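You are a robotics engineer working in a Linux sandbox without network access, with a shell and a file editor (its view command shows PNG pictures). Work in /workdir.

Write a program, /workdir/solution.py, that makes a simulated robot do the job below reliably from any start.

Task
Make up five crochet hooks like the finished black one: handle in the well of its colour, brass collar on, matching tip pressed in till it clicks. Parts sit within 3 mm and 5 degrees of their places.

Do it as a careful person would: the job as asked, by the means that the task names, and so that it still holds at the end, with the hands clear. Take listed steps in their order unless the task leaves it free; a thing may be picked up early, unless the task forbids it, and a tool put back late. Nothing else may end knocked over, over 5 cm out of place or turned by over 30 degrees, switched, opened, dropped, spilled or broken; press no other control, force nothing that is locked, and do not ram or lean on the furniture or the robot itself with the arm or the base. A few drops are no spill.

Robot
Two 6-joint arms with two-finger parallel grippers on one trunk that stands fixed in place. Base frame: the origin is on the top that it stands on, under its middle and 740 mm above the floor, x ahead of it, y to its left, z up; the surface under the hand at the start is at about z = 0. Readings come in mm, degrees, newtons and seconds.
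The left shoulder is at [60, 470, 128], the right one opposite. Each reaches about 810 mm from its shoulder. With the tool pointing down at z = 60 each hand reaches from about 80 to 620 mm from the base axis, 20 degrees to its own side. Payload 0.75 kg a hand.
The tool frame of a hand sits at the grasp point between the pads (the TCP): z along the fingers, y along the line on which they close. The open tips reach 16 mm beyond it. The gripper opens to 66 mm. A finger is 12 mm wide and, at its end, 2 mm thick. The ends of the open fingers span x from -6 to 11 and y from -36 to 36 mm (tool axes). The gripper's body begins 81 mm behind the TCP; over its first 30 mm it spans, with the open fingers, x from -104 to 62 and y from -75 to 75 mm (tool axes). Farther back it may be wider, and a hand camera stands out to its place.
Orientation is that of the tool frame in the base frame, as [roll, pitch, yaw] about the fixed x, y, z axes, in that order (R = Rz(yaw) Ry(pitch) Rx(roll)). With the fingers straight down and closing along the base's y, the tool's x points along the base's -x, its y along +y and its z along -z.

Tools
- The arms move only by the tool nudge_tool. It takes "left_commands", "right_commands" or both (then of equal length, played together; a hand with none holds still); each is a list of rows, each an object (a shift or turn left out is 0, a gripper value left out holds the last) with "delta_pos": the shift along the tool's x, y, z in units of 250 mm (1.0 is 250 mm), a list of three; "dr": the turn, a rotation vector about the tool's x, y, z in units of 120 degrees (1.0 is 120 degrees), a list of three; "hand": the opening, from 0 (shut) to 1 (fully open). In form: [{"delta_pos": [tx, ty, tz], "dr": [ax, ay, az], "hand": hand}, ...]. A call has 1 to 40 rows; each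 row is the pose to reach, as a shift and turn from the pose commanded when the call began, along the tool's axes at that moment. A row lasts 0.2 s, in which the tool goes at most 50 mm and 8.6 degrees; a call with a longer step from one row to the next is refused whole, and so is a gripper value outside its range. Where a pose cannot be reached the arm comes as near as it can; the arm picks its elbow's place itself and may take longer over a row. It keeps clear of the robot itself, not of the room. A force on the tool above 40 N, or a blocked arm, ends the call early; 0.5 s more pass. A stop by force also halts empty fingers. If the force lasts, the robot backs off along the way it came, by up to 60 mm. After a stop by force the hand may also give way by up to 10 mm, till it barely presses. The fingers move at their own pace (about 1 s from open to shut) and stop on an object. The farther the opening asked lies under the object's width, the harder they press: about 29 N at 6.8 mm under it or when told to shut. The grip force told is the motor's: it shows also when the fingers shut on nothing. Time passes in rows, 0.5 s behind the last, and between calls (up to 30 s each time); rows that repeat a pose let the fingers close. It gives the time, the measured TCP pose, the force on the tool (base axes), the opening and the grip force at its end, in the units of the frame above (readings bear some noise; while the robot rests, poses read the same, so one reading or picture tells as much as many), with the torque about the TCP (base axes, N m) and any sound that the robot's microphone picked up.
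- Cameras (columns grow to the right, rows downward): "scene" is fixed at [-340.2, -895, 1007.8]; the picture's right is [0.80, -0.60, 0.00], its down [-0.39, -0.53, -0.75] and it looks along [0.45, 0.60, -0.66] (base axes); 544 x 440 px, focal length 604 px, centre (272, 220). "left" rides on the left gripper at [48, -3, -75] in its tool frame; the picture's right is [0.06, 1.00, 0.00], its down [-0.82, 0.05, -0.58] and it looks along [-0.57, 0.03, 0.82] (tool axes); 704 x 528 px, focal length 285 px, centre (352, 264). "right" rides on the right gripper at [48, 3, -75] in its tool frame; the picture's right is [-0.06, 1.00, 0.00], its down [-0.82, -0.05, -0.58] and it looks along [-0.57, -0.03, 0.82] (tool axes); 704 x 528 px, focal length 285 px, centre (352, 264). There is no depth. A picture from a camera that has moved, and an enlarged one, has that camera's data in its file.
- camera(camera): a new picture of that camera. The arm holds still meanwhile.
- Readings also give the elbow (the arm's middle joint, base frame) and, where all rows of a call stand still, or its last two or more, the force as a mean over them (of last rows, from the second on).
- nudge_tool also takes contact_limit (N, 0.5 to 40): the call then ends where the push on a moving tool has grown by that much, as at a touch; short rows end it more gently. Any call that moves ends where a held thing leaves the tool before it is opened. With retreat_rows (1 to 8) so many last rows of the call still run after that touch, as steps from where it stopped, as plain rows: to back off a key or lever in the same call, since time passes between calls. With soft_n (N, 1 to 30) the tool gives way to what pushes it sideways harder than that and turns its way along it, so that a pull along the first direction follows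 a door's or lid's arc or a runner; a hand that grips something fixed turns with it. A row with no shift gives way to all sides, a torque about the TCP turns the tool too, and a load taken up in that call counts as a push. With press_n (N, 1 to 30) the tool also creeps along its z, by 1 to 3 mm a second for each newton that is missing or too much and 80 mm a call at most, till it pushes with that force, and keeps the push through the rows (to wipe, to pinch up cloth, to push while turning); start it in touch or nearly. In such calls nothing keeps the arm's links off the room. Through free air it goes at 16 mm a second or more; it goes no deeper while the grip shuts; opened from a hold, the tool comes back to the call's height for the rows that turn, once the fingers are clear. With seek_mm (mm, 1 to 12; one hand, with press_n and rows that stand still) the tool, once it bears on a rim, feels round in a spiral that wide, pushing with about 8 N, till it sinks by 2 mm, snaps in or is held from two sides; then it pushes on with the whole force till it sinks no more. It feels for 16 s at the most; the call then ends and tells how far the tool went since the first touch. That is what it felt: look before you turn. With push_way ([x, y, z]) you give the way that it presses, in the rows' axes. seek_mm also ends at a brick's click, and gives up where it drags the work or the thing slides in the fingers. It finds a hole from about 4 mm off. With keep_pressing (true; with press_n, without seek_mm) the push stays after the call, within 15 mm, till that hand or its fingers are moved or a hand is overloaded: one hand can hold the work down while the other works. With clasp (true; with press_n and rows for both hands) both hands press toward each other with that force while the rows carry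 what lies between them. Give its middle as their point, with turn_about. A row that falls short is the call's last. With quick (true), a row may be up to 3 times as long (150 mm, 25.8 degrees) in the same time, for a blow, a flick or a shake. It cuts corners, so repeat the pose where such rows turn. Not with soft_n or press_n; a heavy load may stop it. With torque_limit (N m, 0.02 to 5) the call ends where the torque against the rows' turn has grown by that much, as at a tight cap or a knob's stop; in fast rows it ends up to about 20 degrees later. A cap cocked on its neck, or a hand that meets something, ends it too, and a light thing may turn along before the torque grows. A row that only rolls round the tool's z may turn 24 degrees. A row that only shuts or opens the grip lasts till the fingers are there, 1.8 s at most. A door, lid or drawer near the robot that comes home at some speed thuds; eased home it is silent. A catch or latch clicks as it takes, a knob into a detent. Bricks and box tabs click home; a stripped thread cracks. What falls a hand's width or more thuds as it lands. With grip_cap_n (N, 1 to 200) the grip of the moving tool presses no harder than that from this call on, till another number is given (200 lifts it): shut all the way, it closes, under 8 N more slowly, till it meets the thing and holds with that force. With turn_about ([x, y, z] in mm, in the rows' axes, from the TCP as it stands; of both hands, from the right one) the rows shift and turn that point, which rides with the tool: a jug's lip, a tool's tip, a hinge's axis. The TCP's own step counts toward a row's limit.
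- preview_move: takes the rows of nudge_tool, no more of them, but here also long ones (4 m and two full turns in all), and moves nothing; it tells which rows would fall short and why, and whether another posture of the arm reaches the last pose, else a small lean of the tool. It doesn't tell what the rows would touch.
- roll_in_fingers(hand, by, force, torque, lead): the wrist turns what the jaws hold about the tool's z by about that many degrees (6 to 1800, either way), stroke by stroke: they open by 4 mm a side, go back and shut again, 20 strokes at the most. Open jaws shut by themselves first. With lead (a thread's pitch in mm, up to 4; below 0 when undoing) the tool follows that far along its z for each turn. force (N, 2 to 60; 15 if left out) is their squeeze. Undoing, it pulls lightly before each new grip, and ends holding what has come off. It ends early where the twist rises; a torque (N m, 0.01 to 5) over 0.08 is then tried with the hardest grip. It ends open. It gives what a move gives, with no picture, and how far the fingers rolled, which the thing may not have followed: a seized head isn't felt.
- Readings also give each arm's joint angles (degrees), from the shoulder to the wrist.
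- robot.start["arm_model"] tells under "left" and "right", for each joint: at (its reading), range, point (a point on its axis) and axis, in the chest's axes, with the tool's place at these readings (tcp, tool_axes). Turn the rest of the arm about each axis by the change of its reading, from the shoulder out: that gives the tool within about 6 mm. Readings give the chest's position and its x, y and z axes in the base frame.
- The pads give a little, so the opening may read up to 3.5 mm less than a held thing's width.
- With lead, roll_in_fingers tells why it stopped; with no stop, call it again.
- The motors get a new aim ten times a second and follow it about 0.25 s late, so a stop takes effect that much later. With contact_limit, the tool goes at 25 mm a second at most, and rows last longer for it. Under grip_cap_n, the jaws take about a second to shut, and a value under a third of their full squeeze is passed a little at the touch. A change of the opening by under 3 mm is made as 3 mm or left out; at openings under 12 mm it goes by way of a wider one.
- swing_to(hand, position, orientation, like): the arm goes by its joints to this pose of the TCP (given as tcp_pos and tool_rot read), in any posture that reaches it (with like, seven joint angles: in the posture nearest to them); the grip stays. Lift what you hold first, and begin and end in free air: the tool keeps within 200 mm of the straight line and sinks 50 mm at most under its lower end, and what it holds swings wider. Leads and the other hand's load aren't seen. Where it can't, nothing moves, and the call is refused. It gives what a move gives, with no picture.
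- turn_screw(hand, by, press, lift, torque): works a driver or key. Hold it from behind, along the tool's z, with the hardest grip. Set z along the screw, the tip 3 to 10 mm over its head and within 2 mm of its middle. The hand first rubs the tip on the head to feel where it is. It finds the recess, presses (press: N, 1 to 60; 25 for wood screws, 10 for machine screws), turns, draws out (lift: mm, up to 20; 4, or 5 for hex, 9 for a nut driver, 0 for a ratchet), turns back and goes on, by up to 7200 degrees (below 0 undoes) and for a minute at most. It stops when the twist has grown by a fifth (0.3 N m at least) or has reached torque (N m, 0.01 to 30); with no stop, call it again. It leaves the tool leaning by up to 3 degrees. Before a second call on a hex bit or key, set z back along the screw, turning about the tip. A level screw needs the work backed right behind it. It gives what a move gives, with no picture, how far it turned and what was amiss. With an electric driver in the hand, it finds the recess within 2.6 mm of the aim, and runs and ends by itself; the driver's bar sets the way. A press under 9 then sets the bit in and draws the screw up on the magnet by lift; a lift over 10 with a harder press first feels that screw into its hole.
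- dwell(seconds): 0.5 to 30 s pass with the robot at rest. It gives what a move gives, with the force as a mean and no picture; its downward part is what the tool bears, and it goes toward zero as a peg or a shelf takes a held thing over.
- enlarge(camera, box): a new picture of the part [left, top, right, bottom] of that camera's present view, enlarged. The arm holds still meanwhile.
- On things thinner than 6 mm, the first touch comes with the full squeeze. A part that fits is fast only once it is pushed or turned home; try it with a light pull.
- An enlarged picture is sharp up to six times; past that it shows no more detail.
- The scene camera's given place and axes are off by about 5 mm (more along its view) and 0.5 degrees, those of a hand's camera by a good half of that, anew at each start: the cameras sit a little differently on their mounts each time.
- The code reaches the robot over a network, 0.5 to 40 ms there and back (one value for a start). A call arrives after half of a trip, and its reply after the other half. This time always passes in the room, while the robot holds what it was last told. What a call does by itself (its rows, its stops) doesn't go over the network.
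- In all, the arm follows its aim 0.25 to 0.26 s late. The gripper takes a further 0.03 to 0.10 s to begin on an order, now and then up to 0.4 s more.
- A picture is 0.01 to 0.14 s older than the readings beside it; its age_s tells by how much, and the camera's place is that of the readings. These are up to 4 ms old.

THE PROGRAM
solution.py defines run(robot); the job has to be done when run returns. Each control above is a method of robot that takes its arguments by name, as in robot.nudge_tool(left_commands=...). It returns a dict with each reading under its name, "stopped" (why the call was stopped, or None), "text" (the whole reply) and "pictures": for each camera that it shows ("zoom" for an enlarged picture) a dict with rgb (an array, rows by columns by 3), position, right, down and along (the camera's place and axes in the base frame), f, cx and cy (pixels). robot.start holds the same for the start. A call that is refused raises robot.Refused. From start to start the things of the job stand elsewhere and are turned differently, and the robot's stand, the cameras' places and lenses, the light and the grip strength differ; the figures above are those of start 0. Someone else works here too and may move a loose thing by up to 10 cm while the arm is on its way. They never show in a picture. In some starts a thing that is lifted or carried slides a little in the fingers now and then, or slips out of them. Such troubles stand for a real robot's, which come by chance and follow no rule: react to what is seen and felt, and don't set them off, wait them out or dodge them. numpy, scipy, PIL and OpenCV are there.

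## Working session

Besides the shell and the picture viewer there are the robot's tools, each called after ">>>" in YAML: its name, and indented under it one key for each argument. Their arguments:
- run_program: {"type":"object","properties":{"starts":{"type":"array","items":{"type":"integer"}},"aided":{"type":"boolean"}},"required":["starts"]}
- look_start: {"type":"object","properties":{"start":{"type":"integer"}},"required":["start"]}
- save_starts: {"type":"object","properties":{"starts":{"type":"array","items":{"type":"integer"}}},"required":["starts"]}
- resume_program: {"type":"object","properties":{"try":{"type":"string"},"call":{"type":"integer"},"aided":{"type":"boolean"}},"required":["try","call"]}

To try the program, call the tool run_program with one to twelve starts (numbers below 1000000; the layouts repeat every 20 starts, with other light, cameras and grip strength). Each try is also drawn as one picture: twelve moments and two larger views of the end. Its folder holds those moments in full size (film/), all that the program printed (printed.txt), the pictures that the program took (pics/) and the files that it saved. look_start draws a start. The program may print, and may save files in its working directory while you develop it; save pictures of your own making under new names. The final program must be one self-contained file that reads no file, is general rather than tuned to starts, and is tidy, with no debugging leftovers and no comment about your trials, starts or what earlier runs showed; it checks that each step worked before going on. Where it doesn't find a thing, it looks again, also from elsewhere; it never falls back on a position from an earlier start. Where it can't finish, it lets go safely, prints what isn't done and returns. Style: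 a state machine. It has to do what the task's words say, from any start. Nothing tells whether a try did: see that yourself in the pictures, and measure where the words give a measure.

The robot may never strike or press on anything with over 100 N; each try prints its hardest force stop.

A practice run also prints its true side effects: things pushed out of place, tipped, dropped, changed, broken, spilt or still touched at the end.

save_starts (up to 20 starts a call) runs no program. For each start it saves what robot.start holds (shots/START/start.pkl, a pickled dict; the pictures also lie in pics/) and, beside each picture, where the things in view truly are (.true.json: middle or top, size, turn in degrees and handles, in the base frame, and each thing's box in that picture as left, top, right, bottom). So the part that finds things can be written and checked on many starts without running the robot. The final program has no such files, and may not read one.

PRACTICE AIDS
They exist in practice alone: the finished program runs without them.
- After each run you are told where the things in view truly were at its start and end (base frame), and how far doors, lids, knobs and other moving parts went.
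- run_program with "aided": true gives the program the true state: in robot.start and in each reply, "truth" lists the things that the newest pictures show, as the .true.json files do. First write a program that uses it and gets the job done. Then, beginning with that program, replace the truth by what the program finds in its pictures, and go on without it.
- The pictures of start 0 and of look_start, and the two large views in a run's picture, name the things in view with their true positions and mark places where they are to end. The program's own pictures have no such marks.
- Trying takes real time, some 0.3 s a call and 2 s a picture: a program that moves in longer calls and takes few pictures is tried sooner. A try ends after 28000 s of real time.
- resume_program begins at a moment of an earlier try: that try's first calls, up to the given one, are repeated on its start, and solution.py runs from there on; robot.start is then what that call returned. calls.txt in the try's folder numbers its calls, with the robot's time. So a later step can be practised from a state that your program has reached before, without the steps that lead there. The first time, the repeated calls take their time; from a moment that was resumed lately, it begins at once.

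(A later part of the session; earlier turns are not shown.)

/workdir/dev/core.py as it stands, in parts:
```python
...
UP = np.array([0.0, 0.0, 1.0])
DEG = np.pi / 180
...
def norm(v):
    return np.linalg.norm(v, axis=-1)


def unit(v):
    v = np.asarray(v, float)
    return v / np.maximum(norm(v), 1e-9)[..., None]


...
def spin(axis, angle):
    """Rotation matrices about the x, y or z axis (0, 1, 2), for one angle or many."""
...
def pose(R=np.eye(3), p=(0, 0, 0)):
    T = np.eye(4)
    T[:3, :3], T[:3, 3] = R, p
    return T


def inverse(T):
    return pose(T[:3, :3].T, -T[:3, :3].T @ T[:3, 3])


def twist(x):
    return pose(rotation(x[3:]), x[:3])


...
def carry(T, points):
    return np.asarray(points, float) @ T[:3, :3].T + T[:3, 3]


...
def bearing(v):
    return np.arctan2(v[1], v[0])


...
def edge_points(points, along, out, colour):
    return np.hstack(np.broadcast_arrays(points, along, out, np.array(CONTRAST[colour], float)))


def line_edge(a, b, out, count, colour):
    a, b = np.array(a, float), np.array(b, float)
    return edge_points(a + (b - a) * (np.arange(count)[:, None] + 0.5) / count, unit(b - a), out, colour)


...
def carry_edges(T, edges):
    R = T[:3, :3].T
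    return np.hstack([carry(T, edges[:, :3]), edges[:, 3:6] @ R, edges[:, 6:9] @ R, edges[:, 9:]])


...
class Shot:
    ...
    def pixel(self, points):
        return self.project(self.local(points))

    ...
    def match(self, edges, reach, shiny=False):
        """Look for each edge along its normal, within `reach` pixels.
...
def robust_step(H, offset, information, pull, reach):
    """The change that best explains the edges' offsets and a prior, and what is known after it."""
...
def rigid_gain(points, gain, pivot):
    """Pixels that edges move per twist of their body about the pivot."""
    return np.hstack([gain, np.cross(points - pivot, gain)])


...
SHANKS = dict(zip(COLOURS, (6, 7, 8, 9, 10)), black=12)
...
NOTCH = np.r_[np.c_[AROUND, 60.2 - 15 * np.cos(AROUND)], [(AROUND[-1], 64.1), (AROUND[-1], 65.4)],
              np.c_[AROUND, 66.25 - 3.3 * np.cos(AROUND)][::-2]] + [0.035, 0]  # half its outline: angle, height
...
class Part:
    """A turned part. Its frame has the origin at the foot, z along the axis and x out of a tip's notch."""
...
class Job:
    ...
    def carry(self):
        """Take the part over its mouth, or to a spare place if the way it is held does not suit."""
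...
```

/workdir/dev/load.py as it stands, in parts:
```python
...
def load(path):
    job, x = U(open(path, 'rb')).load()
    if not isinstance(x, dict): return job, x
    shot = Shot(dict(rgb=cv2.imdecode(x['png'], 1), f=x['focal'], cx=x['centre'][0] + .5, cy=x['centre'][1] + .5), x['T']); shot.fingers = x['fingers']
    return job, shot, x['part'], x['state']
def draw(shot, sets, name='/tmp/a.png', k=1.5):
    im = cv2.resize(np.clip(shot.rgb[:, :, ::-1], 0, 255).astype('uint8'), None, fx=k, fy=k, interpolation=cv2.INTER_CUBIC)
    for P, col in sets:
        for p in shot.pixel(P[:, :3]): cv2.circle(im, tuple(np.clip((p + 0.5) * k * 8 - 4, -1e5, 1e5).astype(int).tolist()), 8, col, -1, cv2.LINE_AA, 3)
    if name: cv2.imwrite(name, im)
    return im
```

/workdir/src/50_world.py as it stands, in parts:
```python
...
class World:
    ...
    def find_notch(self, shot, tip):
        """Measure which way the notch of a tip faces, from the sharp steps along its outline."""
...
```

```bash
cd /workdir; sed -n 291,560p src/60_job.py; cat dev/drop.py; cat dev/dbg.py; cat dev/n1.py
```

```text
        move = self.move
        if not move:
            for arm in self.world.arms:
                arm.rise(max(0, 230 - arm.place()[2, 3]))
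            return self.choose
        arm, part = move.arm, move.part
        part.setbacks += 1
        if arm.held:
            arm.grip(0)
            over_mouth = norm(self.aside()) < 5 and self.height() < move.goal.depth + 25
            if self.snapped() or not self.holds(arm) and over_mouth:
                return self.release
            if not self.holds(arm):
                arm.held = None
                part.lose()
            elif part.pressings:
                return self.release
        if not arm.held:
            self.move = None
        arm.rise(np.clip(200 - arm.place()[2, 3], 0, 35))
        if not arm.held:
            return self.choose
        self.measure_held()
        return self.carry if part.setbacks < PATIENCE and move.tries < 24 else self.lay_down

    def lay_down(self):
        """Set the part in hand down on a clear spot of the table, to be taken anew."""
        part = self.move.part
        self.let_go(self.move.arm)
        raise Trouble(f"had to lay the {part} down")

    def finish(self):
        """Let go, take the hands clear and say what is not done."""
        for arm in self.world.arms:
            try:
                if arm.held:
                    self.let_go(arm)
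                self.park(arm)
            except (Trouble, self.robot.Refused) as trouble:
                print(f"the {arm.side} hand is not parked: {trouble}")
        for colour, hook in self.hooks.items():
            for kind in SEATS:
                if kind not in hook:
                    print(f"not done: the {kind} of the {colour} hook")

    # ------------------------------------------------------------ planning

    def home(self, part):
        return self.world.rack if part.kind == "handle" else self.world.tray

    def missing(self):
        parts = (*self.world.handles.values(), *self.world.tips.values(), *self.world.collars)
        return [part for part in parts if part.local is None and part.setbacks < PATIENCE]

    def free_spares(self, part):
        balls = np.vstack([other.balls(other.place()) for other in self.world.parts() if other.holder not in self.world.arms])
        return [spare for spare in self.spares[part.kind] if norm(balls[:, :2] - spare.point()[:2]).min() > 22]

    def tasks(self, kind):
        """The parts of a kind that can go on next, each with its goal."""
        world = self.world
        for colour, hook in reversed(self.hooks.items()):
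            if len(hook) == list(SEATS).index(kind):
                seat = world.stand.wells[colour] + (SEATS[kind] - WELL_DEPTH) * UP
                for part in {"handle": [world.handles[colour]], "collar": world.collars, "tip": [world.tips[colour]]}[kind]:
                    if not part.fitted and part.setbacks < PATIENCE:
                        yield part, Goal(world.stand, seat, DEPTHS[kind], colour)

    def options(self, part, T, goal):
        """The moves that take a part from pose T to its goal, or to a spare place from where it can get there."""
        arms = self.world.arms
        moves = [move for arm in arms for move in self.plan(arm, part, T, goal)]
        for spare in self.free_spares(part) if min([m.cost for m in moves] + [np.inf]) > 7 else []:
            onward = [move.cost for arm in arms for move in self.plan(arm, part, spare.place(), goal)]
            for arm in arms if onward else []:
                for move in self.plan(arm, part, T, spare):
                    move.cost += 6 + min(onward)
                    moves.append(move)
        return moves

    def pickups(self, part, goal):
        """The moves that only pick up a part that lies badly, to lay it down better."""
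        places = {"handle": (-25, 0, -50, -70), "collar": (-2,), "tip": (0, 15, 32)}[part.kind]
        for arm, lean, (rank, place) in itertools.product(self.world.arms, ACROSS, enumerate(places)):
            costs = self.strains(arm, part, part.place() @ pose(p=place * UP), lean)
            cost = costs.min() + rank + abs(abs(lean) - 90) / 4
            if cost < np.inf:
                yield Move(arm, part, pose(p=place * UP) @ grasps(part, lean)[costs.argmin()], goal, cost)

    def plan(self, arm, part, T, goal):
        """The easiest move, if there is any, by which an arm takes a part from pose T to the goal."""
        if max(norm(point[:2] - arm.chain.shoulder[:2]) for point in (T[:3, 3], goal.point())) > 760:
            return []
        if T[2, 2] > 0.8:
            leans = (0, 12, 22, 30, 36) if part.kind == "handle" else (0, 12, 22)
        else:
            leans = (-45, 45, -55, 55) if part.kind == "handle" or not goal.colour else ()
        ends = [np.eye(4), FLIP] if part.kind == "collar" else [np.eye(4)]
        best = []
        for lean in leans:
            if best and 2 * (lean / 22) ** 2 > best[0].cost:
                break
            takes = np.array([self.strains(arm, part, T @ end, lean) for end in ends])
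            if takes.min() < np.inf:
                sets = self.strains(arm, part, goal.place(), lean)
                costs = takes + (sets.min() if len(goal.turns(part)) > 1 else sets + 0.7 * np.cos(TURNS))
                end, turn = np.unravel_index(costs.argmin(), costs.shape)
                if costs.min() < (best[0].cost if best else np.inf):
                    best = [Move(arm, part, ends[end] @ grasps(part, lean)[turn], goal, costs.min())]
        return best

    def strains(self, arm, part, T, lean):
        key = arm.side, part.kind, part.width, T.tobytes(), lean
        if key not in self.known_strains:
            self.known_strains[key] = np.array([self.strain(arm, part, T, grasp) for grasp in grasps(part, lean)])
        return self.known_strains[key]

    def strain(self, arm, part, T, grasp, margin=1):
        """How awkward it is to work with a grasp on a part at pose T; infinite if it can't be done."""
        world, tool = self.world, T @ grasp
        if tool[2, 2] > -0.4 or abs(tool[2, 1]) > 0.3:
            return np.inf
        postures = np.array([arm.posture(shifted(tool, height * UP)) for height in (0, 14, 30, 48, 68)])
        if min(arm.chain.slack(q) for q in postures) < (margin - 1) * 4 * DEG:
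            return np.inf
        near = [other for other in world.parts() if other is part or norm(other.place()[:2, 3] - T[:2, 3]) < 8]
        gap = world.clearance(arm, postures, part.width + (17 if T[2, 2] > 0.8 else 11), but=near, other_arm=False)
        if gap[0] < 2 * margin - 1.5 or gap[1:].min() < 3 * margin + 1:
            return np.inf
        elbow, (roll, pitch, turn) = postures[:, 2].min() / DEG, np.abs(postures[0, 3:]) / DEG
        lean = angle_between(grasp[:3, 2], -UP) / DEG
        along_stand = world.stand.covers(T[:3, 3]) * (tool[:3, 1] @ world.stand.place()[:3, 1]) ** 4
        return (max(0, 14 - gap[1:].min()) * 0.6 + (max(0, 60 - elbow) / 14) ** 2 + (roll / 45) ** 2
                + max(0, 35 - pitch) / 8 + (turn / 110) ** 2 + (min(lean, 55) / 22) ** 2
                + 2 * along_stand + 15 * abs(tool[2, 1]))

    # ------------------------------------------------------------ shared moves

    def look_at(self, spot, aside=0.0):
        """Look down on a spot of the table with the nearer hand, from so many mm to the left of it."""
        world = self.world
        arm = world.left if spot[1] > 0 else world.right
        heading = bearing(np.array(spot) - arm.chain.shoulder[:2])
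        for back in range(0, 400, 20):
            T = pose(pointing(heading, min(back, 150) / 10 * DEG), [*spot, 260] + spin(2, heading) @ [-back, aside, 0])
            if arm.chain.slack(arm.posture(T)) > 0:
                break
        self.make_room(arm)
        world.travel(arm, T, arm.FULL_OPENING)
        return arm, world.look(arm)

    def park(self, arm):
        home = arm.chain.shoulder * [0, 1.1, 0] + [330, 0, 270]
        if norm(arm.place()[:3, 3] - home) > 40:
            self.world.travel(arm, pose(pointing(0), home))

    def make_room(self, arm):
        self.park(self.world.arms[arm is self.world.left])

    def set_downs(self, arm):
        """Tool poses just over clear spots of the table, with their costs, for what the hand holds.

        A part is to lie or stand there so that it can be taken to its goal; at worst it is left as it is held.
        """
        world, part = self.world, arm.held
        goal = next((goal for other, goal in self.tasks(part.kind) if other is part), None)
        for reach, angle, turn in itertools.product((260, 330, 400), range(-60, 61, 15), range(0, 360, 90)):
            spot = arm.chain.shoulder * [1, 1, 0] + reach * spin(2, angle * DEG)[:, 0]
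            down = pointing((angle + turn) * DEG)
            axis = down @ part.local[:3, 2]
            for wanted, stays in ((axis * [1, 1, 0], True), (UP, part.kind != "tip"), (axis, False)):
                R = aligning(axis, wanted) @ down
                balls = part.balls(pose(R) @ part.local)
                T = pose(R, spot + (20 - (balls[:, 2] - balls[:, 3]).min()) * UP)
                q = arm.posture(T)
                if R[2, 2] < -0.5 and arm.chain.slack(q) > 0:
                    room = world.clearance(arm, q[None], 40, part.balls(part.local))[0]
                    there = shifted(T @ part.local, -20 * UP)
                    onward = self.options(part, there, goal) if goal and stays and room > 12 else []
                    ease = min([move.cost for move in onward] + [70 - 10 * stays])
                    yield ease + 5 * max(18 - room, 0) + 0.02 * norm(spot[:2] - [300, -150]), T

    def let_go(self, arm):
        """Lower what a hand holds onto a clear spot of the table until it rests, then open and rise."""
        part = arm.held
        self.world.travel(arm, min(self.set_downs(arm), key=lambda s: s[0])[1])
        for _ in range(10):
            height = arm.place()[2, 3]
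            if not arm.rise(-4) or height - arm.place()[2, 3] < 1.3:
                break
        arm.relax()
        arm.grip(part.width + 11)
        arm.held = None
        part.lose()
        arm.rise(80)

    # ------------------------------------------------------------ the part in hand

    @staticmethod
    def holds(arm):
        return arm.opening > 1.5

    def snapped(self):
        move = self.move
        return move.part.kind == "tip" and any("snap" in sound or "click" in sound for sound in move.arm.heard)

    def handle_below(self):
        part, goal = self.move.part, self.move.goal
        return self.hooks[goal.colour]["handle"] if goal.colour and part.kind != "handle" else None

    def seat(self):
        """Where the foot of the part in hand is to end."""
        handle, move = self.handle_below(), self.move
        return carry(handle.place(), SEATS[move.part.kind] * UP) if handle else move.goal.point()

    def height(self):
        return self.move.part.place()[2, 3] - self.seat()[2]

    def aside(self):
        return (self.move.part.place()[:3, 3] - self.seat()) * [1, 1, 0]

    def over_seat(self, height):
        """The tool's pose that has the part in hand upright, at a height over its seat.

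        A collar or a tip is lowered by the shoulder alone, so it starts with a lean that this undoes.
        """
        move, axis = self.move, UP
        if move.part.kind != "handle":
            out = (self.seat() - move.arm.chain.shoulder) * [1, 1, 0]
            axis = UP - out * (min(height, move.goal.depth + 2) - 3) / (out @ out)
        R = aligning(UP, axis) @ move.goal.place(move.turn)[:3, :3]
        return pose(R, self.seat() + height * UP) @ inverse(move.part.local)

    def sink(self, step, aside, push):
        """Lower the part by a step, keeping its foot so far aside from the seat. False if it stalls."""
        arm, part, height = self.move.arm, self.move.part, self.height()
        joints = (1, 1, 1, 1, 1, 1) if part.kind == "handle" else (1, 1, 0, 1, 1, 0)
        free = arm.inch(shifted(self.over_seat(height - step), aside), part.local[:3, 3], push, joints)
        if not self.holds(arm) or not free:
            raise Trouble(f"the hand with the {part} was stopped")
        return height - self.height() > 0.3 * step

    def measure_held(self):
        """Measure how the part sits in the fingers. Returns the enlarged shot."""
        world, arm, part = self.world, self.move.arm, self.move.part
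        if not self.holds(arm):
            raise Trouble(f"lost the {part}")
        foot, top = part.ends()
        close = world.zoom(arm, world.look(arm), [foot + 30 * unit(foot - top), top])
        world.refit_held(close, part, arm.place() @ pose(p=PAD))
        if part.kind == "tip":
            world.find_notch(close, part)
        world.note('held', part, carry(part.local, part.hold * UP), part.local[:3, 2])
        return close


def run(robot):
    Job(robot).run()

# ---- dev: make parts fall
_DROP = {}
_send1 = Arm.send
def _dropping(self, aims, opening=None, **o):
    job = _JOB[0]; part = self.held
    if not _DROP:
        rng = np.random.RandomState(int(abs(sum(job.robot.start['left_tcp_pos']) * 10 + job.robot.start['pictures']['scene']['rgb'].sum())) % 100000)
        for kind in _KINDS: _DROP[kind] = dict(n=rng.randint(0, 3), phase=rng.choice(_PHASES), share=rng.uniform(0.15, 0.9), aside=rng.normal(0, 4, 2), seen=[])
    d = part and _DROP.get(part.kind)
    if d and part not in d['seen']: d['seen'].append(part)
    if d and len(d['seen']) == d['n'] + 1 and _LAST.get('state') == d['phase'] and len(aims) > 4:
        d['n'] = -5
        k = len(aims) - 2 if d['phase'] == 'take' else max(1, int(d['share'] * len(aims)))
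        _send1(self, aims[:k], None)
        if d['phase'] == 'take': _send1(self, [shifted(self.aim, [*d['aside'], 0])] * 2)
        _send1(self, [self.aim] * 4, self.opening + 8)
        _send1(self, [self.aim] * 4, 0)
        L('   DROPPED', part, d['phase'], part.middle(), self.opening)
        print('DROPPED', part, d['phase'], part.middle().round())
        return False
    return _send1(self, aims, opening, **o)
Arm.send = _dropping
_KINDS = ('handle', 'collar', 'tip')
_PHASES = ('take', 'take', 'carry')


# ---- dev hooks
import pickle, time, os
np.set_printoptions(suppress=True, precision=2, linewidth=200)
_LOG = open('log.txt', 'w')
_N = [0]
_LAST = {'shot': None, 'im': None, 'name': None}
def L(*a):
    print(*[round(float(x), 2) if isinstance(x, (float, np.floating)) else x for x in a], file=_LOG, flush=True)
def _flush():
    if _LAST.pop('dirty', None): cv2.imwrite(_LAST['name'], _LAST['im'])
def _canvas(shot):
    if _LAST['shot'] is not shot:
        _flush()
        _N[0] += 1
        _LAST.update(shot=shot, name='v%04d.jpg' % shot.call, im=cv2.resize(np.clip(shot.rgb[:, :, ::-1], 0, 255).astype('uint8'), None, fx=1.5, fy=1.5, interpolation=cv2.INTER_CUBIC))
    return _LAST['im']
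def _dots(shot, P, col):
    im = _canvas(shot)
    for p in shot.pixel(P): cv2.circle(im, tuple(np.clip((p + 0.5) * 1.5 * 8 - 4, -1e5, 1e5).astype(int).tolist()), 8, col, -1, cv2.LINE_AA, 3)
def _note(self, kind, *a):
    if kind == 'fit':
        shot, part, edges, offset, good, change = a
        _dots(shot, edges[good, :3], (0, 255, 0)); _dots(shot, edges[~good, :3], (0, 0, 255))
        _LAST['dirty'] = True
        L('   fit', _LAST['name'], part, 'share', good.mean(), len(good), 'bias', np.median(offset), change[:3], change[3:] / DEG)
    else:
        L('  ', kind, *a)
World.note = _note
_send = Arm.send
def _dsend(self, aims, opening=None, **o):
    r = _send(self, aims, opening, **o); rep = self.reply
    L('    mv', self.side[0], 't', rep['time'], 'n', len(aims), 'at', self.place()[:3, 3], 'lag', (self.q - self.chain.solve(self.aim)) / DEG, 'F', np.array(rep[self.side + '_wrist_force']), 'w', self.opening, rep[self.side + '_grasp_force'], o or '', rep['stopped'] or '', [l for l in rep['text'].split('\n') if 'sound' in l or 'click' in l or 'heard' in l] or '')
    if o or not r: L('    TEXT', rep['text'][:400].replace('\n', ' | '), [k for k in rep if not k.startswith(('left_', 'right_', 'chest'))])
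    return r
Arm.send = _dsend
import sys, types
_core = sys.modules['core'] = types.ModuleType('core')
for _k, _c in list(globals().items()):
    if isinstance(_c, type) and _c.__module__ == __name__: _c.__module__ = 'core'; setattr(_core, _k, _c)
class _P(pickle.Pickler):
    def persistent_id(self, o): return 'robot' if o is _JOB[0].robot else None
_JOB = []; _CALLS = [0]; _ONLY = None
def _dump(name, extra=None):
    job = _JOB[0]; saved = [a.reply for a in job.world.arms]
    for a in job.world.arms: a.reply = {k: v for k, v in a.reply.items() if k != 'pictures'}
    def plain(o):
        return o
    with open(name, 'wb') as f: _P(f).dump((job, extra))
    for a, r in zip(job.world.arms, saved): a.reply = r
class _Counted:
    def __init__(self, robot): self._r = robot; self.start = robot.start; self.Refused = robot.Refused
    def __getattr__(self, name):
        f = getattr(self._r, name)
        def call(*a, **k):
            _CALLS[0] += 1; r = f(*a, **k)
            if r.get('truth'): _TRUTH.append((_CALLS[0], r['truth']))
            if r.get('pictures'):
                _LAST['pic'] = _CALLS[0]; _LAST['arg'] = k
                _LAST['raw'] = {kk: v for kk, v in list(r['pictures'].values())[0].items() if kk != 'rgb'}
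            return r
        return call
_TRUTH = []
_shot_init = Shot.__init__
def _dshot(self, picture, *a, **k):
    _shot_init(self, picture, *a, **k); self.call = _CALLS[0]
Shot.__init__ = _dshot
_fit = World.fit
def _dfit(self, shot, part, T, *a, **k):
    if _LAST.get('dumped') is not shot:
        _LAST['dumped'] = shot
        _dump('s%04d.pkl' % shot.call, dict(T=shot.T, focal=shot.focal, centre=shot.centre, fingers=shot.fingers, png=cv2.imencode('.png', shot.rgb.astype('uint8'))[1], part=part, state=_LAST.get('state')))
    return _fit(self, shot, part, T, *a, **k)
World.fit = _dfit
_look = World.look
def _dlook(self, arm):
    shot = _look(self, arm); _LAST['dumped'] = shot
    _dump('s%04d.pkl' % shot.call, dict(T=shot.T, focal=shot.focal, centre=shot.centre, fingers=shot.fingers, png=cv2.imencode('.png', shot.rgb.astype('uint8'))[1], part=None, state=_LAST.get('state')))
    return shot
World.look = _dlook
_note0 = World.note
def _note1(self, kind, *a):
    if kind == 'STATE':
        _LAST['state'] = a[0]; a = a + ('call', _CALLS[0])
        if a[0] in ('choose', 'carry', 'insert', 'recover'): _dump('j%04d.pkl' % _CALLS[0], a[0])
    _note0(self, kind, *a)
World.note = _note1
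def _run(robot):
    job = Job(_Counted(robot)); _JOB.append(job)
    if _ONLY: job.hooks = {c: {} for c in _ONLY}
    job.run()
def run(robot):
    try: _run(robot)
    finally: _flush(); pickle.dump(_TRUTH, open('truth.pkl', 'wb'))
from load import *
import sys,re,glob,os
out=[]
for d in sorted(glob.glob('/workdir/runs/02[6789]_start*')):
    tr=dict(pickle.load(open(d+'/truth.pkl','rb')))
    log=open(d+'/log.txt').read()
    for m in re.finditer(r'fit v(\d+).jpg \w+ tip[^\n]*\n\s+notch',log):
        c=int(m[1]); job,shot,_,st=load(d+'/s%04d.pkl'%c); p=job.move.part; arm=job.move.arm
        if not p.upright(): continue
        job.world.refit_held(shot,p,arm.place()@pose(p=PAD))
        t=[x for x in tr[c] if x['name']=='hook tip' and norm(np.array(x['centre'])-p.middle())<10]
        if not t or t[0]['tilt']>6: continue
        shot.rgb=shot.rgb.astype('uint8')
        out.append((d[-4:],c,p.colour,p.place(),shot,(t[0]['yaw']-bearing(p.place()[:3,0])/DEG+180)%360-180,carry(p.local,p.hold*UP),p.local[0,2]))
pickle.dump(out,open('/tmp/notch.pkl','wb')); print(len(out))
```

```bash
cd /workdir/dev; ls -la /tmp/notch.pkl; cat load.py; cat y1.py; cat > n2.py <<'E'
from load import *
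D=pickle.load(open('/tmp/notch.pkl','rb'))
ims=[]
rng=np.random.RandomState(0)
for i in rng.choice(len(D),18,replace=False):
    s,c,col,T,shot,err,hold,lean=D[i]
    r=SHANKS[col]/2
    p=shot.pixel(carry(T,[57*UP]))[0]
    x,y=p.astype(int)
    k=5
    im=np.pad(shot.rgb,((60,60),(60,60),(0,0)))[y:y+120,x+25:x+95,::-1]
    im=cv2.resize(im,None,fx=3,fy=3,interpolation=cv2.INTER_CUBIC)
    eye=bearing(carry(inverse(T),shot.eye))/DEG
    cv2.putText(im,'%d e%.0f %.1f'%(i,eye,err),(2,15),0,0.5,(255,255,255))
    ims.append(im)
cv2.imwrite('/tmp/a.png',np.vstack([np.hstack(ims[:6]),np.hstack(ims[6:12]),np.hstack(ims[12:])]))
E
python3 n2.py
```

```text
-rw-r--r-- 1 agent agent 297226714 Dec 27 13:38 /tmp/notch.pkl
import sys, pickle; sys.path.insert(0, '/workdir/dev')
from core import *
np.set_printoptions(suppress=True, precision=2, linewidth=200)
class U(pickle.Unpickler):
    def persistent_load(self, p): return None
def load(path):
    job, x = U(open(path, 'rb')).load()
    if not isinstance(x, dict): return job, x
    shot = Shot(dict(rgb=cv2.imdecode(x['png'], 1), f=x['focal'], cx=x['centre'][0] + .5, cy=x['centre'][1] + .5), x['T']); shot.fingers = x['fingers']
    return job, shot, x['part'], x['state']
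def draw(shot, sets, name='/tmp/a.png', k=1.5):
    im = cv2.resize(np.clip(shot.rgb[:, :, ::-1], 0, 255).astype('uint8'), None, fx=k, fy=k, interpolation=cv2.INTER_CUBIC)
    for P, col in sets:
        for p in shot.pixel(P[:, :3]): cv2.circle(im, tuple(np.clip((p + 0.5) * k * 8 - 4, -1e5, 1e5).astype(int).tolist()), 8, col, -1, cv2.LINE_AA, 3)
    if name: cv2.imwrite(name, im)
    return im
from load import *
import sys,re,glob,os
for d in sorted(sum([glob.glob('/workdir/runs/%s_start*'%r) for r in sys.argv[1:]],[])):
    tr=dict(pickle.load(open(d+'/truth.pkl','rb')))
    log=open(d+'/log.txt').read(); row=[]
    for seg in log.split('STATE approach')[1:]:
        if ' tip' not in seg[:40] or 'STATE press' not in seg: continue
        a=int(re.findall(r'STATE insert.*call (\d+)',seg)[-1]); b=int(re.search(r'STATE choose.*call (\d+)',seg)[1])
        job,_=load(d+'/j%04d.pkl'%a); p=job.move.part; g=bearing(job.world.stand.place()[:3,0])/DEG
        w=lambda x:(x+180)%360-180
        e=w(bearing(p.place()[:3,0])/DEG-g)
        t=[x['yaw'] for x in tr[b] if x['name']=='hook tip' and norm(np.array(x['centre'][:2])-p.middle()[:2])<15]
        s=[x['yaw'] for x in tr[b] if x['name']=='hook stand']
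        row.append('%s est%+.1f end%+.1f'%(p.colour[0],e,w(t[0]-g)) if t else '?')
    print(d[-4:],'stand est-true %.1f'%w(g-s[0]),' | '.join(row))
```

View /tmp/a.png

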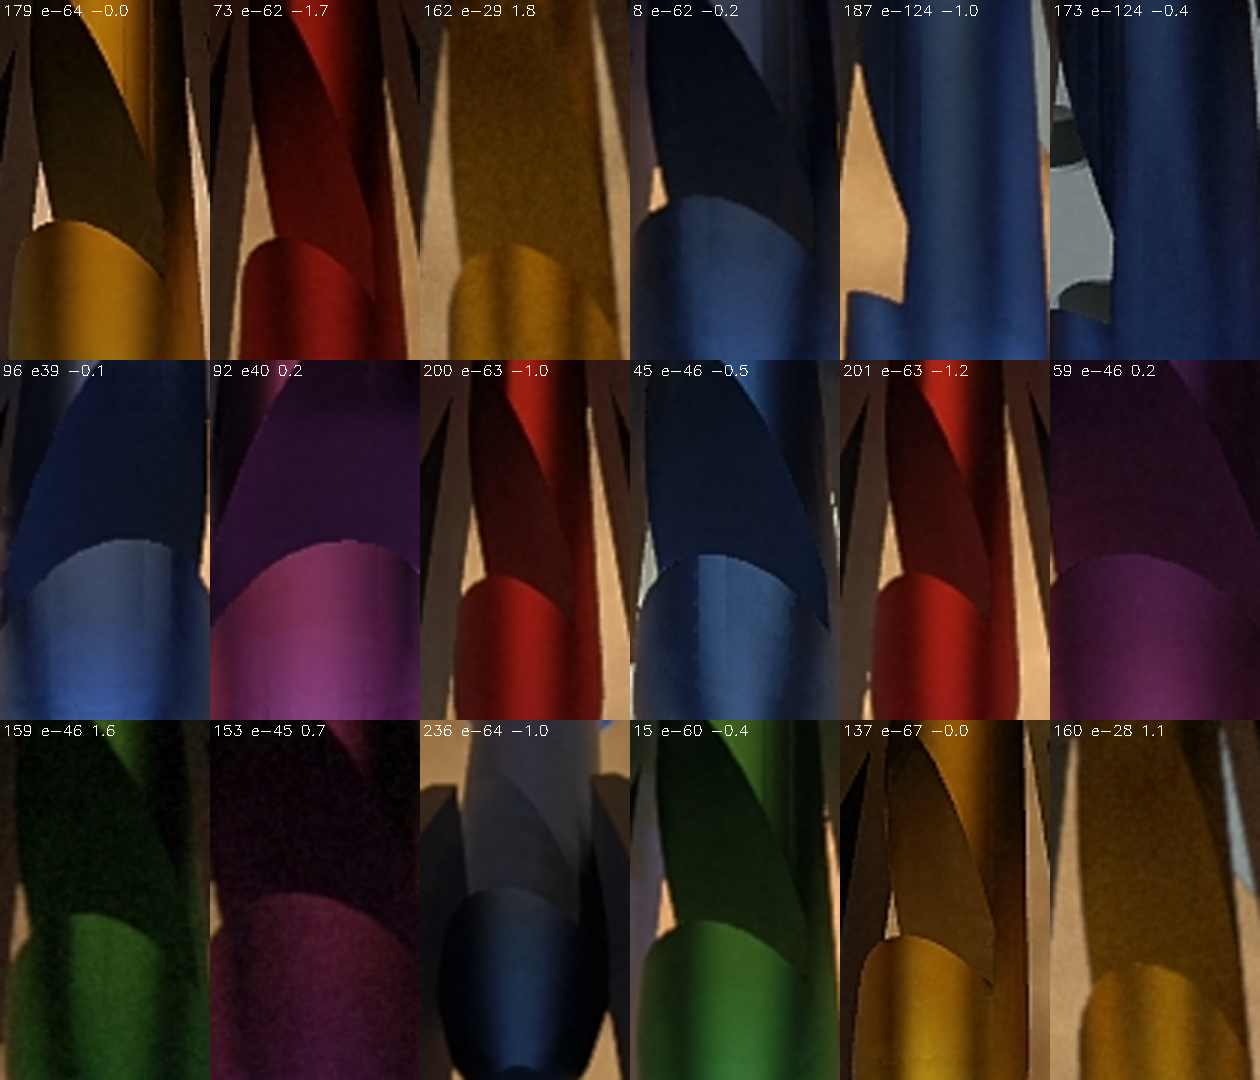

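```bash
cd /workdir/dev; cat > n3.py <<'E'
from load import *
import sys
D=pickle.load(open('/tmp/notch.pkl','rb'))
def notch_edges(r,eye,lim=0.3):
    half=NOTCH
    out=[]
    for sgn in (1,-1):
        a,h=(half*[sgn,1]).T
        P=np.c_[r*np.cos(a),r*np.sin(a),h]
        al=unit(np.gradient(P,axis=0)); n=np.c_[np.cos(a),np.sin(a),0*a]
        e=edge_points(P,al,np.cross(al,n)*sgn,'any')
        keep=np.cos(a-eye)>lim
        keep[13:17]=False
        out.append(np.c_[e,np.arange(len(a))][keep])
    return np.vstack(out)
rows=[]
for i,(s,c,col,T,shot,err,hold,lean) in enumerate(D):
    shot.rgb=shot.rgb.astype('float32')
    tip=Part('tip',col); r=SHANKS[col]/2
    Tt=T@pose(spin(2,err*DEG))
    eye=bearing(carry(inverse(Tt),shot.eye))
    E=notch_edges(r,eye); e=carry_edges(Tt,E[:,:12])
    off,seen,gain=shot.match(e,4)
    mm=off/norm(gain)
    sg=np.sign((gain*e[:,6:9]).sum(1))
    for k,m,se in zip(E[:,12],mm*sg,seen):
        if se: rows.append((r,k,m,np.cos(np.arctan2(E[0,1],E[0,0])-eye)))
    shot.rgb=None
R=np.array(rows)
for r in np.unique(R[:,0]):
    print(r,' '.join('%5.2f'%np.median(R[(R[:,0]==r)&(R[:,1]==k),2]) if ((R[:,0]==r)&(R[:,1]==k)).any() else '  -  ' for k in range(23)))
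    print('   ',' '.join('%5.2f'%(1.48*np.median(np.abs(x-np.median(x)))) if len(x) else '  -  ' for x in [R[(R[:,0]==r)&(R[:,1]==k),2] for k in range(23)]))
print(NOTCH.T)
print(np.std([d[5] for d in D]))
E
python3 n3.py 2>&1 | tail -20
```

```text
3.0  0.15  0.16  0.18  0.05 -0.03 -0.04 -0.05 -0.04 -0.06  0.28  0.04 -0.00 -0.01   -     -     -     -    0.06  0.04  0.03  0.02  0.01  0.02
     0.25  0.21  0.30  0.12  0.05  0.06  0.07  0.08  0.05  0.26  0.09  0.06  0.04   -     -     -     -    0.11  0.05  0.06  0.05  0.09  0.04
3.5  0.14  0.08  0.02 -0.01 -0.04 -0.05 -0.07 -0.05 -0.06 -0.00  0.01 -0.00 -0.01   -     -     -     -    0.06  0.07  0.05  0.05  0.04  0.02
     0.30  0.13  0.09  0.07  0.07  0.06  0.05  0.07  0.07  0.11  0.11  0.05  0.05   -     -     -     -    0.07  0.04  0.04  0.05  0.05  0.05
4.0  0.21  0.29  0.24  0.18  0.13  0.09  0.05  0.04  0.04  0.05  0.05  0.05  0.04   -     -     -     -   -0.00 -0.05 -0.05 -0.09 -0.10 -0.09
     0.25  0.17  0.14  0.11  0.08  0.07  0.08  0.06  0.05  0.06  0.11  0.04  0.04   -     -     -     -    0.08  0.07  0.09  0.08  0.09  0.09
4.5  0.24  0.27  0.19  0.13  0.07  0.04  0.00  0.00  0.03  0.03  0.03  0.05  0.09   -     -     -     -    0.00  0.00 -0.01 -0.06 -0.08 -0.06
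     0.30  0.17  0.17  0.14  0.12  0.11  0.09  0.10  0.10  0.11  0.09  0.11  0.26   -     -     -     -    0.12  0.10  0.11  0.09  0.09  0.08
5.0  0.24  0.19  0.09  0.08  0.01  0.02 -0.00 -0.01 -0.01  0.00 -0.02  0.03  0.05   -     -     -     -   -0.00  0.02 -0.01 -0.06 -0.08 -0.08
     0.24  0.12  0.09  0.08  0.07  0.07  0.07  0.06  0.08  0.10  0.06  0.13  0.16   -     -     -     -    0.22  0.12  0.12  0.08  0.09  0.07
[[ 0.33  0.45  0.56  0.67  0.78  0.89  1.    1.11  1.22  1.33  1.44  1.55  1.66  1.77  1.77  1.77  1.77  1.55  1.33  1.11  0.89  0.67  0.45]
 [45.87 46.45 47.19 48.09 49.14 50.33 51.64 53.05 54.55 56.11 57.73 59.38 61.03 62.68 64.1  65.4  66.8  66.07 65.35 64.68 64.08 63.59 63.22]]
6.9055218973714245
```

```bash
cd /workdir/dev; cat > n4.py <<'E'
from load import *
import sys
D=pickle.load(open('/tmp/notch.pkl','rb'))
AR=np.linspace(0.6,1.62,14)+0.035
def notch_edges(r,eye,lim):
    out=[]
    for base,amp in ((60.2,15),(66.25,3.3)):
        a=np.r_[-AR,AR] if amp>5 else np.linspace(-1.55,1.55,18)
        a0=np.abs(a)-0.035
        n=spin(2,a)
        P=r*n[...,0]+np.outer(base-amp*np.cos(a0),UP)
        al=unit(r*n[...,1]+np.outer(amp*np.sin(a0)*np.sign(a),UP))
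        e=edge_points(P,al,np.cross(al,n[...,0]),'any')
        out.append(e[np.cos(a-eye)>lim])
    return np.vstack(out)
def sides(r,view,eye):
    c=np.arccos(r/norm(view[:2])); E=[]
    for s in (-1,1):
        a=eye+s*c; o=spin(2,a)[:,0]
        e=line_edge(r*o+38*UP,r*o+68*UP,o,20,'any')
        z=e[:,2]
        cut=(z>59-15*np.cos(a))&(z<67.5-3.3*np.cos(a))&(np.cos(a)>-0.25)
        E.append(e[~cut])
    return np.vstack(E)
def fine(shot,r,T,lim=0.3,lat=0.1,use_sides=True):
    ch=np.zeros(6); info=np.diag(1/np.square([lat,lat,0.7,1e-4,1e-4,4*DEG]))
    F=T
    for reach in (5,3,2,2):
        view=carry(inverse(F),shot.eye); eye=bearing(view)
        E=notch_edges(r,eye,lim); n=len(E)
        if use_sides: E=np.vstack([E,sides(r,view,eye)])
        e=carry_edges(F,E)
        off,seen,gain=shot.match(e,reach)
        H=rigid_gain(e[:,:3],gain,F[:3,3])@np.kron(np.eye(2),T[:3,:3])
        st,tot=robust_step(H[seen],off[seen],info,-ch,reach)
        ch=ch+st; F=T@twist(ch)
    good=(seen&(np.abs(off-H@st)<0.7))[:n].sum()
    return ch,good,np.sqrt(np.linalg.inv(tot)[5,5])/DEG
class W(World):
    def __init__(s): pass
    def note(s,k,tip,turn,sc,rival,eye): s.r=(turn,sc,rival,eye)
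w=W(); R=[]
cfgs=[dict(),dict(lat=0.02,use_sides=False),dict(lat=0.3),dict(lim=0.5),dict(lim=0.15)]
for i,(s,c,col,T,shot,err,hold,lean) in enumerate(D):
    shot.rgb=shot.rgb.astype('float32')
    tip=Part('tip',col); r=SHANKS[col]/2; tip.local=T.copy(); tip.facing_known=False
    w.find_notch(shot,tip); turn,sc,rival,eye=w.r
    row=[r,err,turn,sc,rival,eye,tip.facing_known]
    for cfg in cfgs:
        ch,good,sd=fine(shot,r,T@pose(spin(2,turn*DEG)),**cfg)
        row+=[turn+ch[5]/DEG,good,sd]
    R.append(row); shot.rgb=None
R=np.array(R,float); np.save('/tmp/R.npy',R)
ok=R[:,6]>0; print(ok.mean())
def st(x): return 'mean %.2f rms %.2f mad %.2f p95 %.2f max %.1f'%(x.mean(),np.sqrt((x**2).mean()),1.48*np.median(np.abs(x)),np.percentile(np.abs(x),95),np.abs(x).max())
print('prior',st(R[ok,1])); print('coarse',st((R[:,2]-R[:,1])[ok]))
for k,cfg in enumerate(cfgs):
    e=R[:,7+3*k]-R[:,1]
    print(cfg,st(e[ok]),'sd',np.median(R[ok,9+3*k]).round(2),[round(float(np.sqrt((e[ok&(R[:,0]==r)]**2).mean())),2) for r in np.unique(R[:,0])])
e=R[:,7]-R[:,1]
for lo in range(-180,180,20):
    m=ok&(R[:,5]>=lo)&(R[:,5]<lo+20)
    if m.any(): print(lo,m.sum(),st(e[m]))
E
python3 n4.py 2>&1 | tail -30
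```

```text
0.9661654135338346
prior mean -0.08 rms 2.20 mad 0.94 p95 2.68 max 22.0
coarse mean 0.21 rms 1.73 mad 1.94 p95 3.05 max 4.6
{} mean -0.08 rms 1.12 mad 1.03 p95 2.14 max 4.5 sd 0.61 [1.26, 1.22, 1.01, 1.11, 1.02]
{'lat': 0.02, 'use_sides': False} mean -0.21 rms 1.19 mad 1.24 p95 2.36 max 3.8 sd 0.55 [1.21, 1.08, 1.24, 1.28, 1.07]
{'lat': 0.3} mean -0.06 rms 1.07 mad 1.01 p95 2.07 max 4.1 sd 0.61 [1.26, 1.23, 0.95, 0.99, 0.94]
{'lim': 0.5} mean -0.09 rms 1.12 mad 1.04 p95 2.14 max 4.5 sd 0.6 [1.26, 1.22, 1.02, 1.11, 1.0]
{'lim': 0.15} mean -0.08 rms 1.13 mad 1.02 p95 2.22 max 4.6 sd 0.61 [1.24, 1.21, 1.02, 1.14, 1.03]
-140 35 mean -0.64 rms 1.45 mad 1.06 p95 2.85 max 3.3
-100 3 mean 0.82 rms 0.85 mad 1.36 p95 1.02 max 1.0
-80 114 mean 0.33 rms 0.87 mad 0.86 p95 1.71 max 2.1
-60 50 mean -0.53 rms 1.36 mad 1.27 p95 2.65 max 4.5
-40 9 mean -0.73 rms 0.94 mad 0.68 p95 1.69 max 1.8
20 14 mean 0.18 rms 0.95 mad 0.77 p95 1.72 max 1.7
40 32 mean -0.25 rms 1.22 mad 1.47 p95 2.23 max 2.7
```

```bash
cd /workdir/dev; python3 y1.py 026 027 028 029 2>&1 | tail -30; ls ../runs; cat ../shots/0/pics/*scene*.true.json 2>/dev/null | head -c 2500
```

```text
1001 stand est-true 0.6 p est+1.5 end+0.4 | b est-0.1 end-0.7 | g est-0.1 end+1.3 | y est-0.0 end-0.7 | r est-0.2 end-1.6
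1002 stand est-true -0.7 p est+0.3 end+0.9 | b est-0.1 end+0.8 | g est+0.1 end+1.0 | y est+0.7 end+1.9 | r est+0.1 end+1.7
1003 stand est-true 0.2 p est+0.0 end-0.4 | b est+0.5 end+0.7 | g est+0.4 end+0.6 | y est-0.0 end-0.3 | r est-0.0 end-1.2
1004 stand est-true 0.6 p est+0.5 end+0.4 | b est-0.1 end+0.4 | g est+0.0 end+1.4 | y est-0.3 end-3.6 | r est-0.9 end-2.6
1006 stand est-true 0.8 p est-0.2 end-0.9 | b est+0.4 end-1.8 | g est-0.5 end-0.8 | y est+0.0 end+0.2 | r est+0.3 end+0.2
1007 stand est-true 0.0 p est+0.5 end-0.0 | b est+0.1 end-1.1 | g est+0.1 end-0.1 | y est+0.7 end-1.1 | r est+0.0 end-0.0
1017 stand est-true 0.5 p est-0.2 end-1.5 | b est+0.3 end+1.5 | g est+0.6 end-0.5 | y est-0.6 end-1.6 | r est+0.2 end-0.5
1009 stand est-true -1.0 p est+0.8 end+6.9 | b est+0.2 end-1.2 | g est+0.5 end+1.9 | y est+0.1 end-1.1 | r est-1.7 end-2.0
1010 stand est-true -1.1 p est-0.5 end+1.0 | b est+0.1 end+1.0 | g est-0.0 end+1.0 | y est+0.8 end+2.1 | r est-0.0 end+0.1
1012 stand est-true -0.7 p est+0.0 end+0.9 | b est+0.6 end+1.7 | g est+0.5 end+2.7 | y est-0.5 end+3.7 | r est-0.5 end+0.7
1014 stand est-true 0.9 p est-0.4 end+0.2 | b est-0.5 end-1.0 | g est-0.4 end-1.0 | y est-0.5 end-0.9 | r est-0.5 end-1.9
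1015 stand est-true 0.1 p est+0.6 end+0.9 | b est-0.0 end-0.1 | g est+0.7 end-1.2 | y est+0.3 end-2.1 | r est-0.5 end-4.1
2000 stand est-true -0.7 p est+0.2 end+9.5 | b est-1.1 end-0.3 | g est+1.2 end+1.7 | y est-0.2 end+2.7 | r est-0.9 end+1.7
2001 stand est-true 0.9 p est-0.7 end-1.7 | b est-0.4 end-1.9
2002 stand est-true -0.8 g est+0.1 end+0.8
2001 stand est-true 0.8 p est+1.5 end+1.2 | b est+0.1 end-0.9 | y est-0.5 end-0.8 | r est-0.6 end-0.8
2002 stand est-true -0.6 p est-0.3 end-0.2 | b est+0.2 end-0.3 | g est+0.3 end+1.5 | y est-0.2 end+0.6 | r est+0.3 end+2.6
2003 stand est-true 0.2 p est-0.2 end-0.2 | b est-0.2 end-1.2
026_start1001
026_start1002
026_start1003
026_start1004
026_start1006
026_start1007
026_start1017
027_start1009
027_start1010
027_start1012
027_start1014
027_start1015
028_start2000
028_start2001
028_start2002
029_start2001
029_start2002
029_start2003
{"time_s": 0.0, "things": [{"name": "hook stand", "centre": [258.0, -5.0, 20.0], "size": [300.0, 80.0, 39.0], "yaw": -11.0, "tilt": 0, "foot_top_z": [0.0, 39.0], "box": [188, 199, 309, 266]}, {"name": "hook handle", "centre": [363.0, 209.0, 57.0], "size": [18.0, 18.0, 102.0], "yaw": -99.0, "tilt": 0, "foot_top_z": [6.0, 108.0], "box": [235, 145, 243, 175]}, {"name": "brass collar", "centre": [261.0, -327.0, 25.0], "size": [18.0, 18.0, 12.0], "yaw": -82.0, "tilt": 0, "foot_top_z": [19.0, 31.0], "box": [339, 308, 348, 318]}, {"name": "hook handle", "centre": [279.0, 254.0, 57.0], "size": [18.0, 18.0, 102.0], "yaw": -99.0, "tilt": 0, "foot_top_z": [6.0, 108.0], "box": [198, 148, 207, 179]}, {"name": "brass collar", "centre": [268.0, -374.0, 25.0], "size": [18.0, 18.0, 12.0], "yaw": -82.0, "tilt": 0, "foot_top_z": [19.0, 31.0], "box": [356, 321, 366, 331]}, {"name": "hook handle", "centre": [260.0, 135.0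, 57.0], "size": [18.0, 18.0, 102.0], "yaw": -99.0, "tilt": 0, "foot_top_z": [6.0, 108.0], "box": [217, 173, 226, 204]}, {"name": "brass collar", "centre": [274.0, -422.0, 25.0], "size": [18.0, 18.0, 12.0], "yaw": -82.0, "tilt": 0, "foot_top_z": [19.0, 31.0], "box": [375, 334, 385, 345]}, {"name": "hook handle", "centre": [353.0, 150.0, 57.0], "size": [18.0, 18.0, 102.0], "yaw": -99.0, "tilt": 0, "foot_top_z": [6.0, 108.0], "box": [244, 157, 252, 188]}, {"name": "brass collar", "centre": [281.0, -469.0, 25.0], "size": [18.0, 18.0, 12.0], "yaw": -82.0, "tilt": 0, "foot_top_z": [19.0, 31.0], "box": [394, 348, 404, 359]}, {"name": "hook handle", "centre": [269.0, 194.0, 57.0], "size": [18.0, 18.0, 102.0], "yaw": -99.0, "tilt": 0, "foot_top_z": [6.0, 108.0], "box": [207, 160, 216, 191]}, {"name": "brass collar", "centre": [288.0, -517.0, 25.0], "size": [18.0, 18.0, 12.0], "yaw": -82.0, "tilt": 0, "foot_top_z": [19.0, 31.0], "box": [414, 363, 425, 374]}, {"name": "hook tip", "centre": [339.0, -413.0, 46.0], "size": [15.0, 15.0, 76.0], "yaw": -82.0, "tilt": 0, "foot_top_z": [8.0, 84.0], "box": [395, 302, 404, 326]}, {"name": "hook tip", "centre": [398.0, -440.0, 46.0], "size": [15.0, 15.0, 76.0], "yaw": -82.0, "tilt": 0, "foot_top_z": [8.0, 84.0], "box": [425, 297, 435, 321]}, {"name": "hook tip", "centre": [349.0, -482.0, 46.0], "size": [15.0, 15.0, 76.0], "yaw": -82.0, "tilt": 0, "foot_top_z": [8.0, 84.0], "box": [423, 322, 434, 346]}, {"name": "hook tip", "centre": [329.0, -343.0, 46.0], "size": [15.0, 15.0, 76.0], "yaw": -82.0, "tilt": 0, "foot_top_z": [8.0, 84.0
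```

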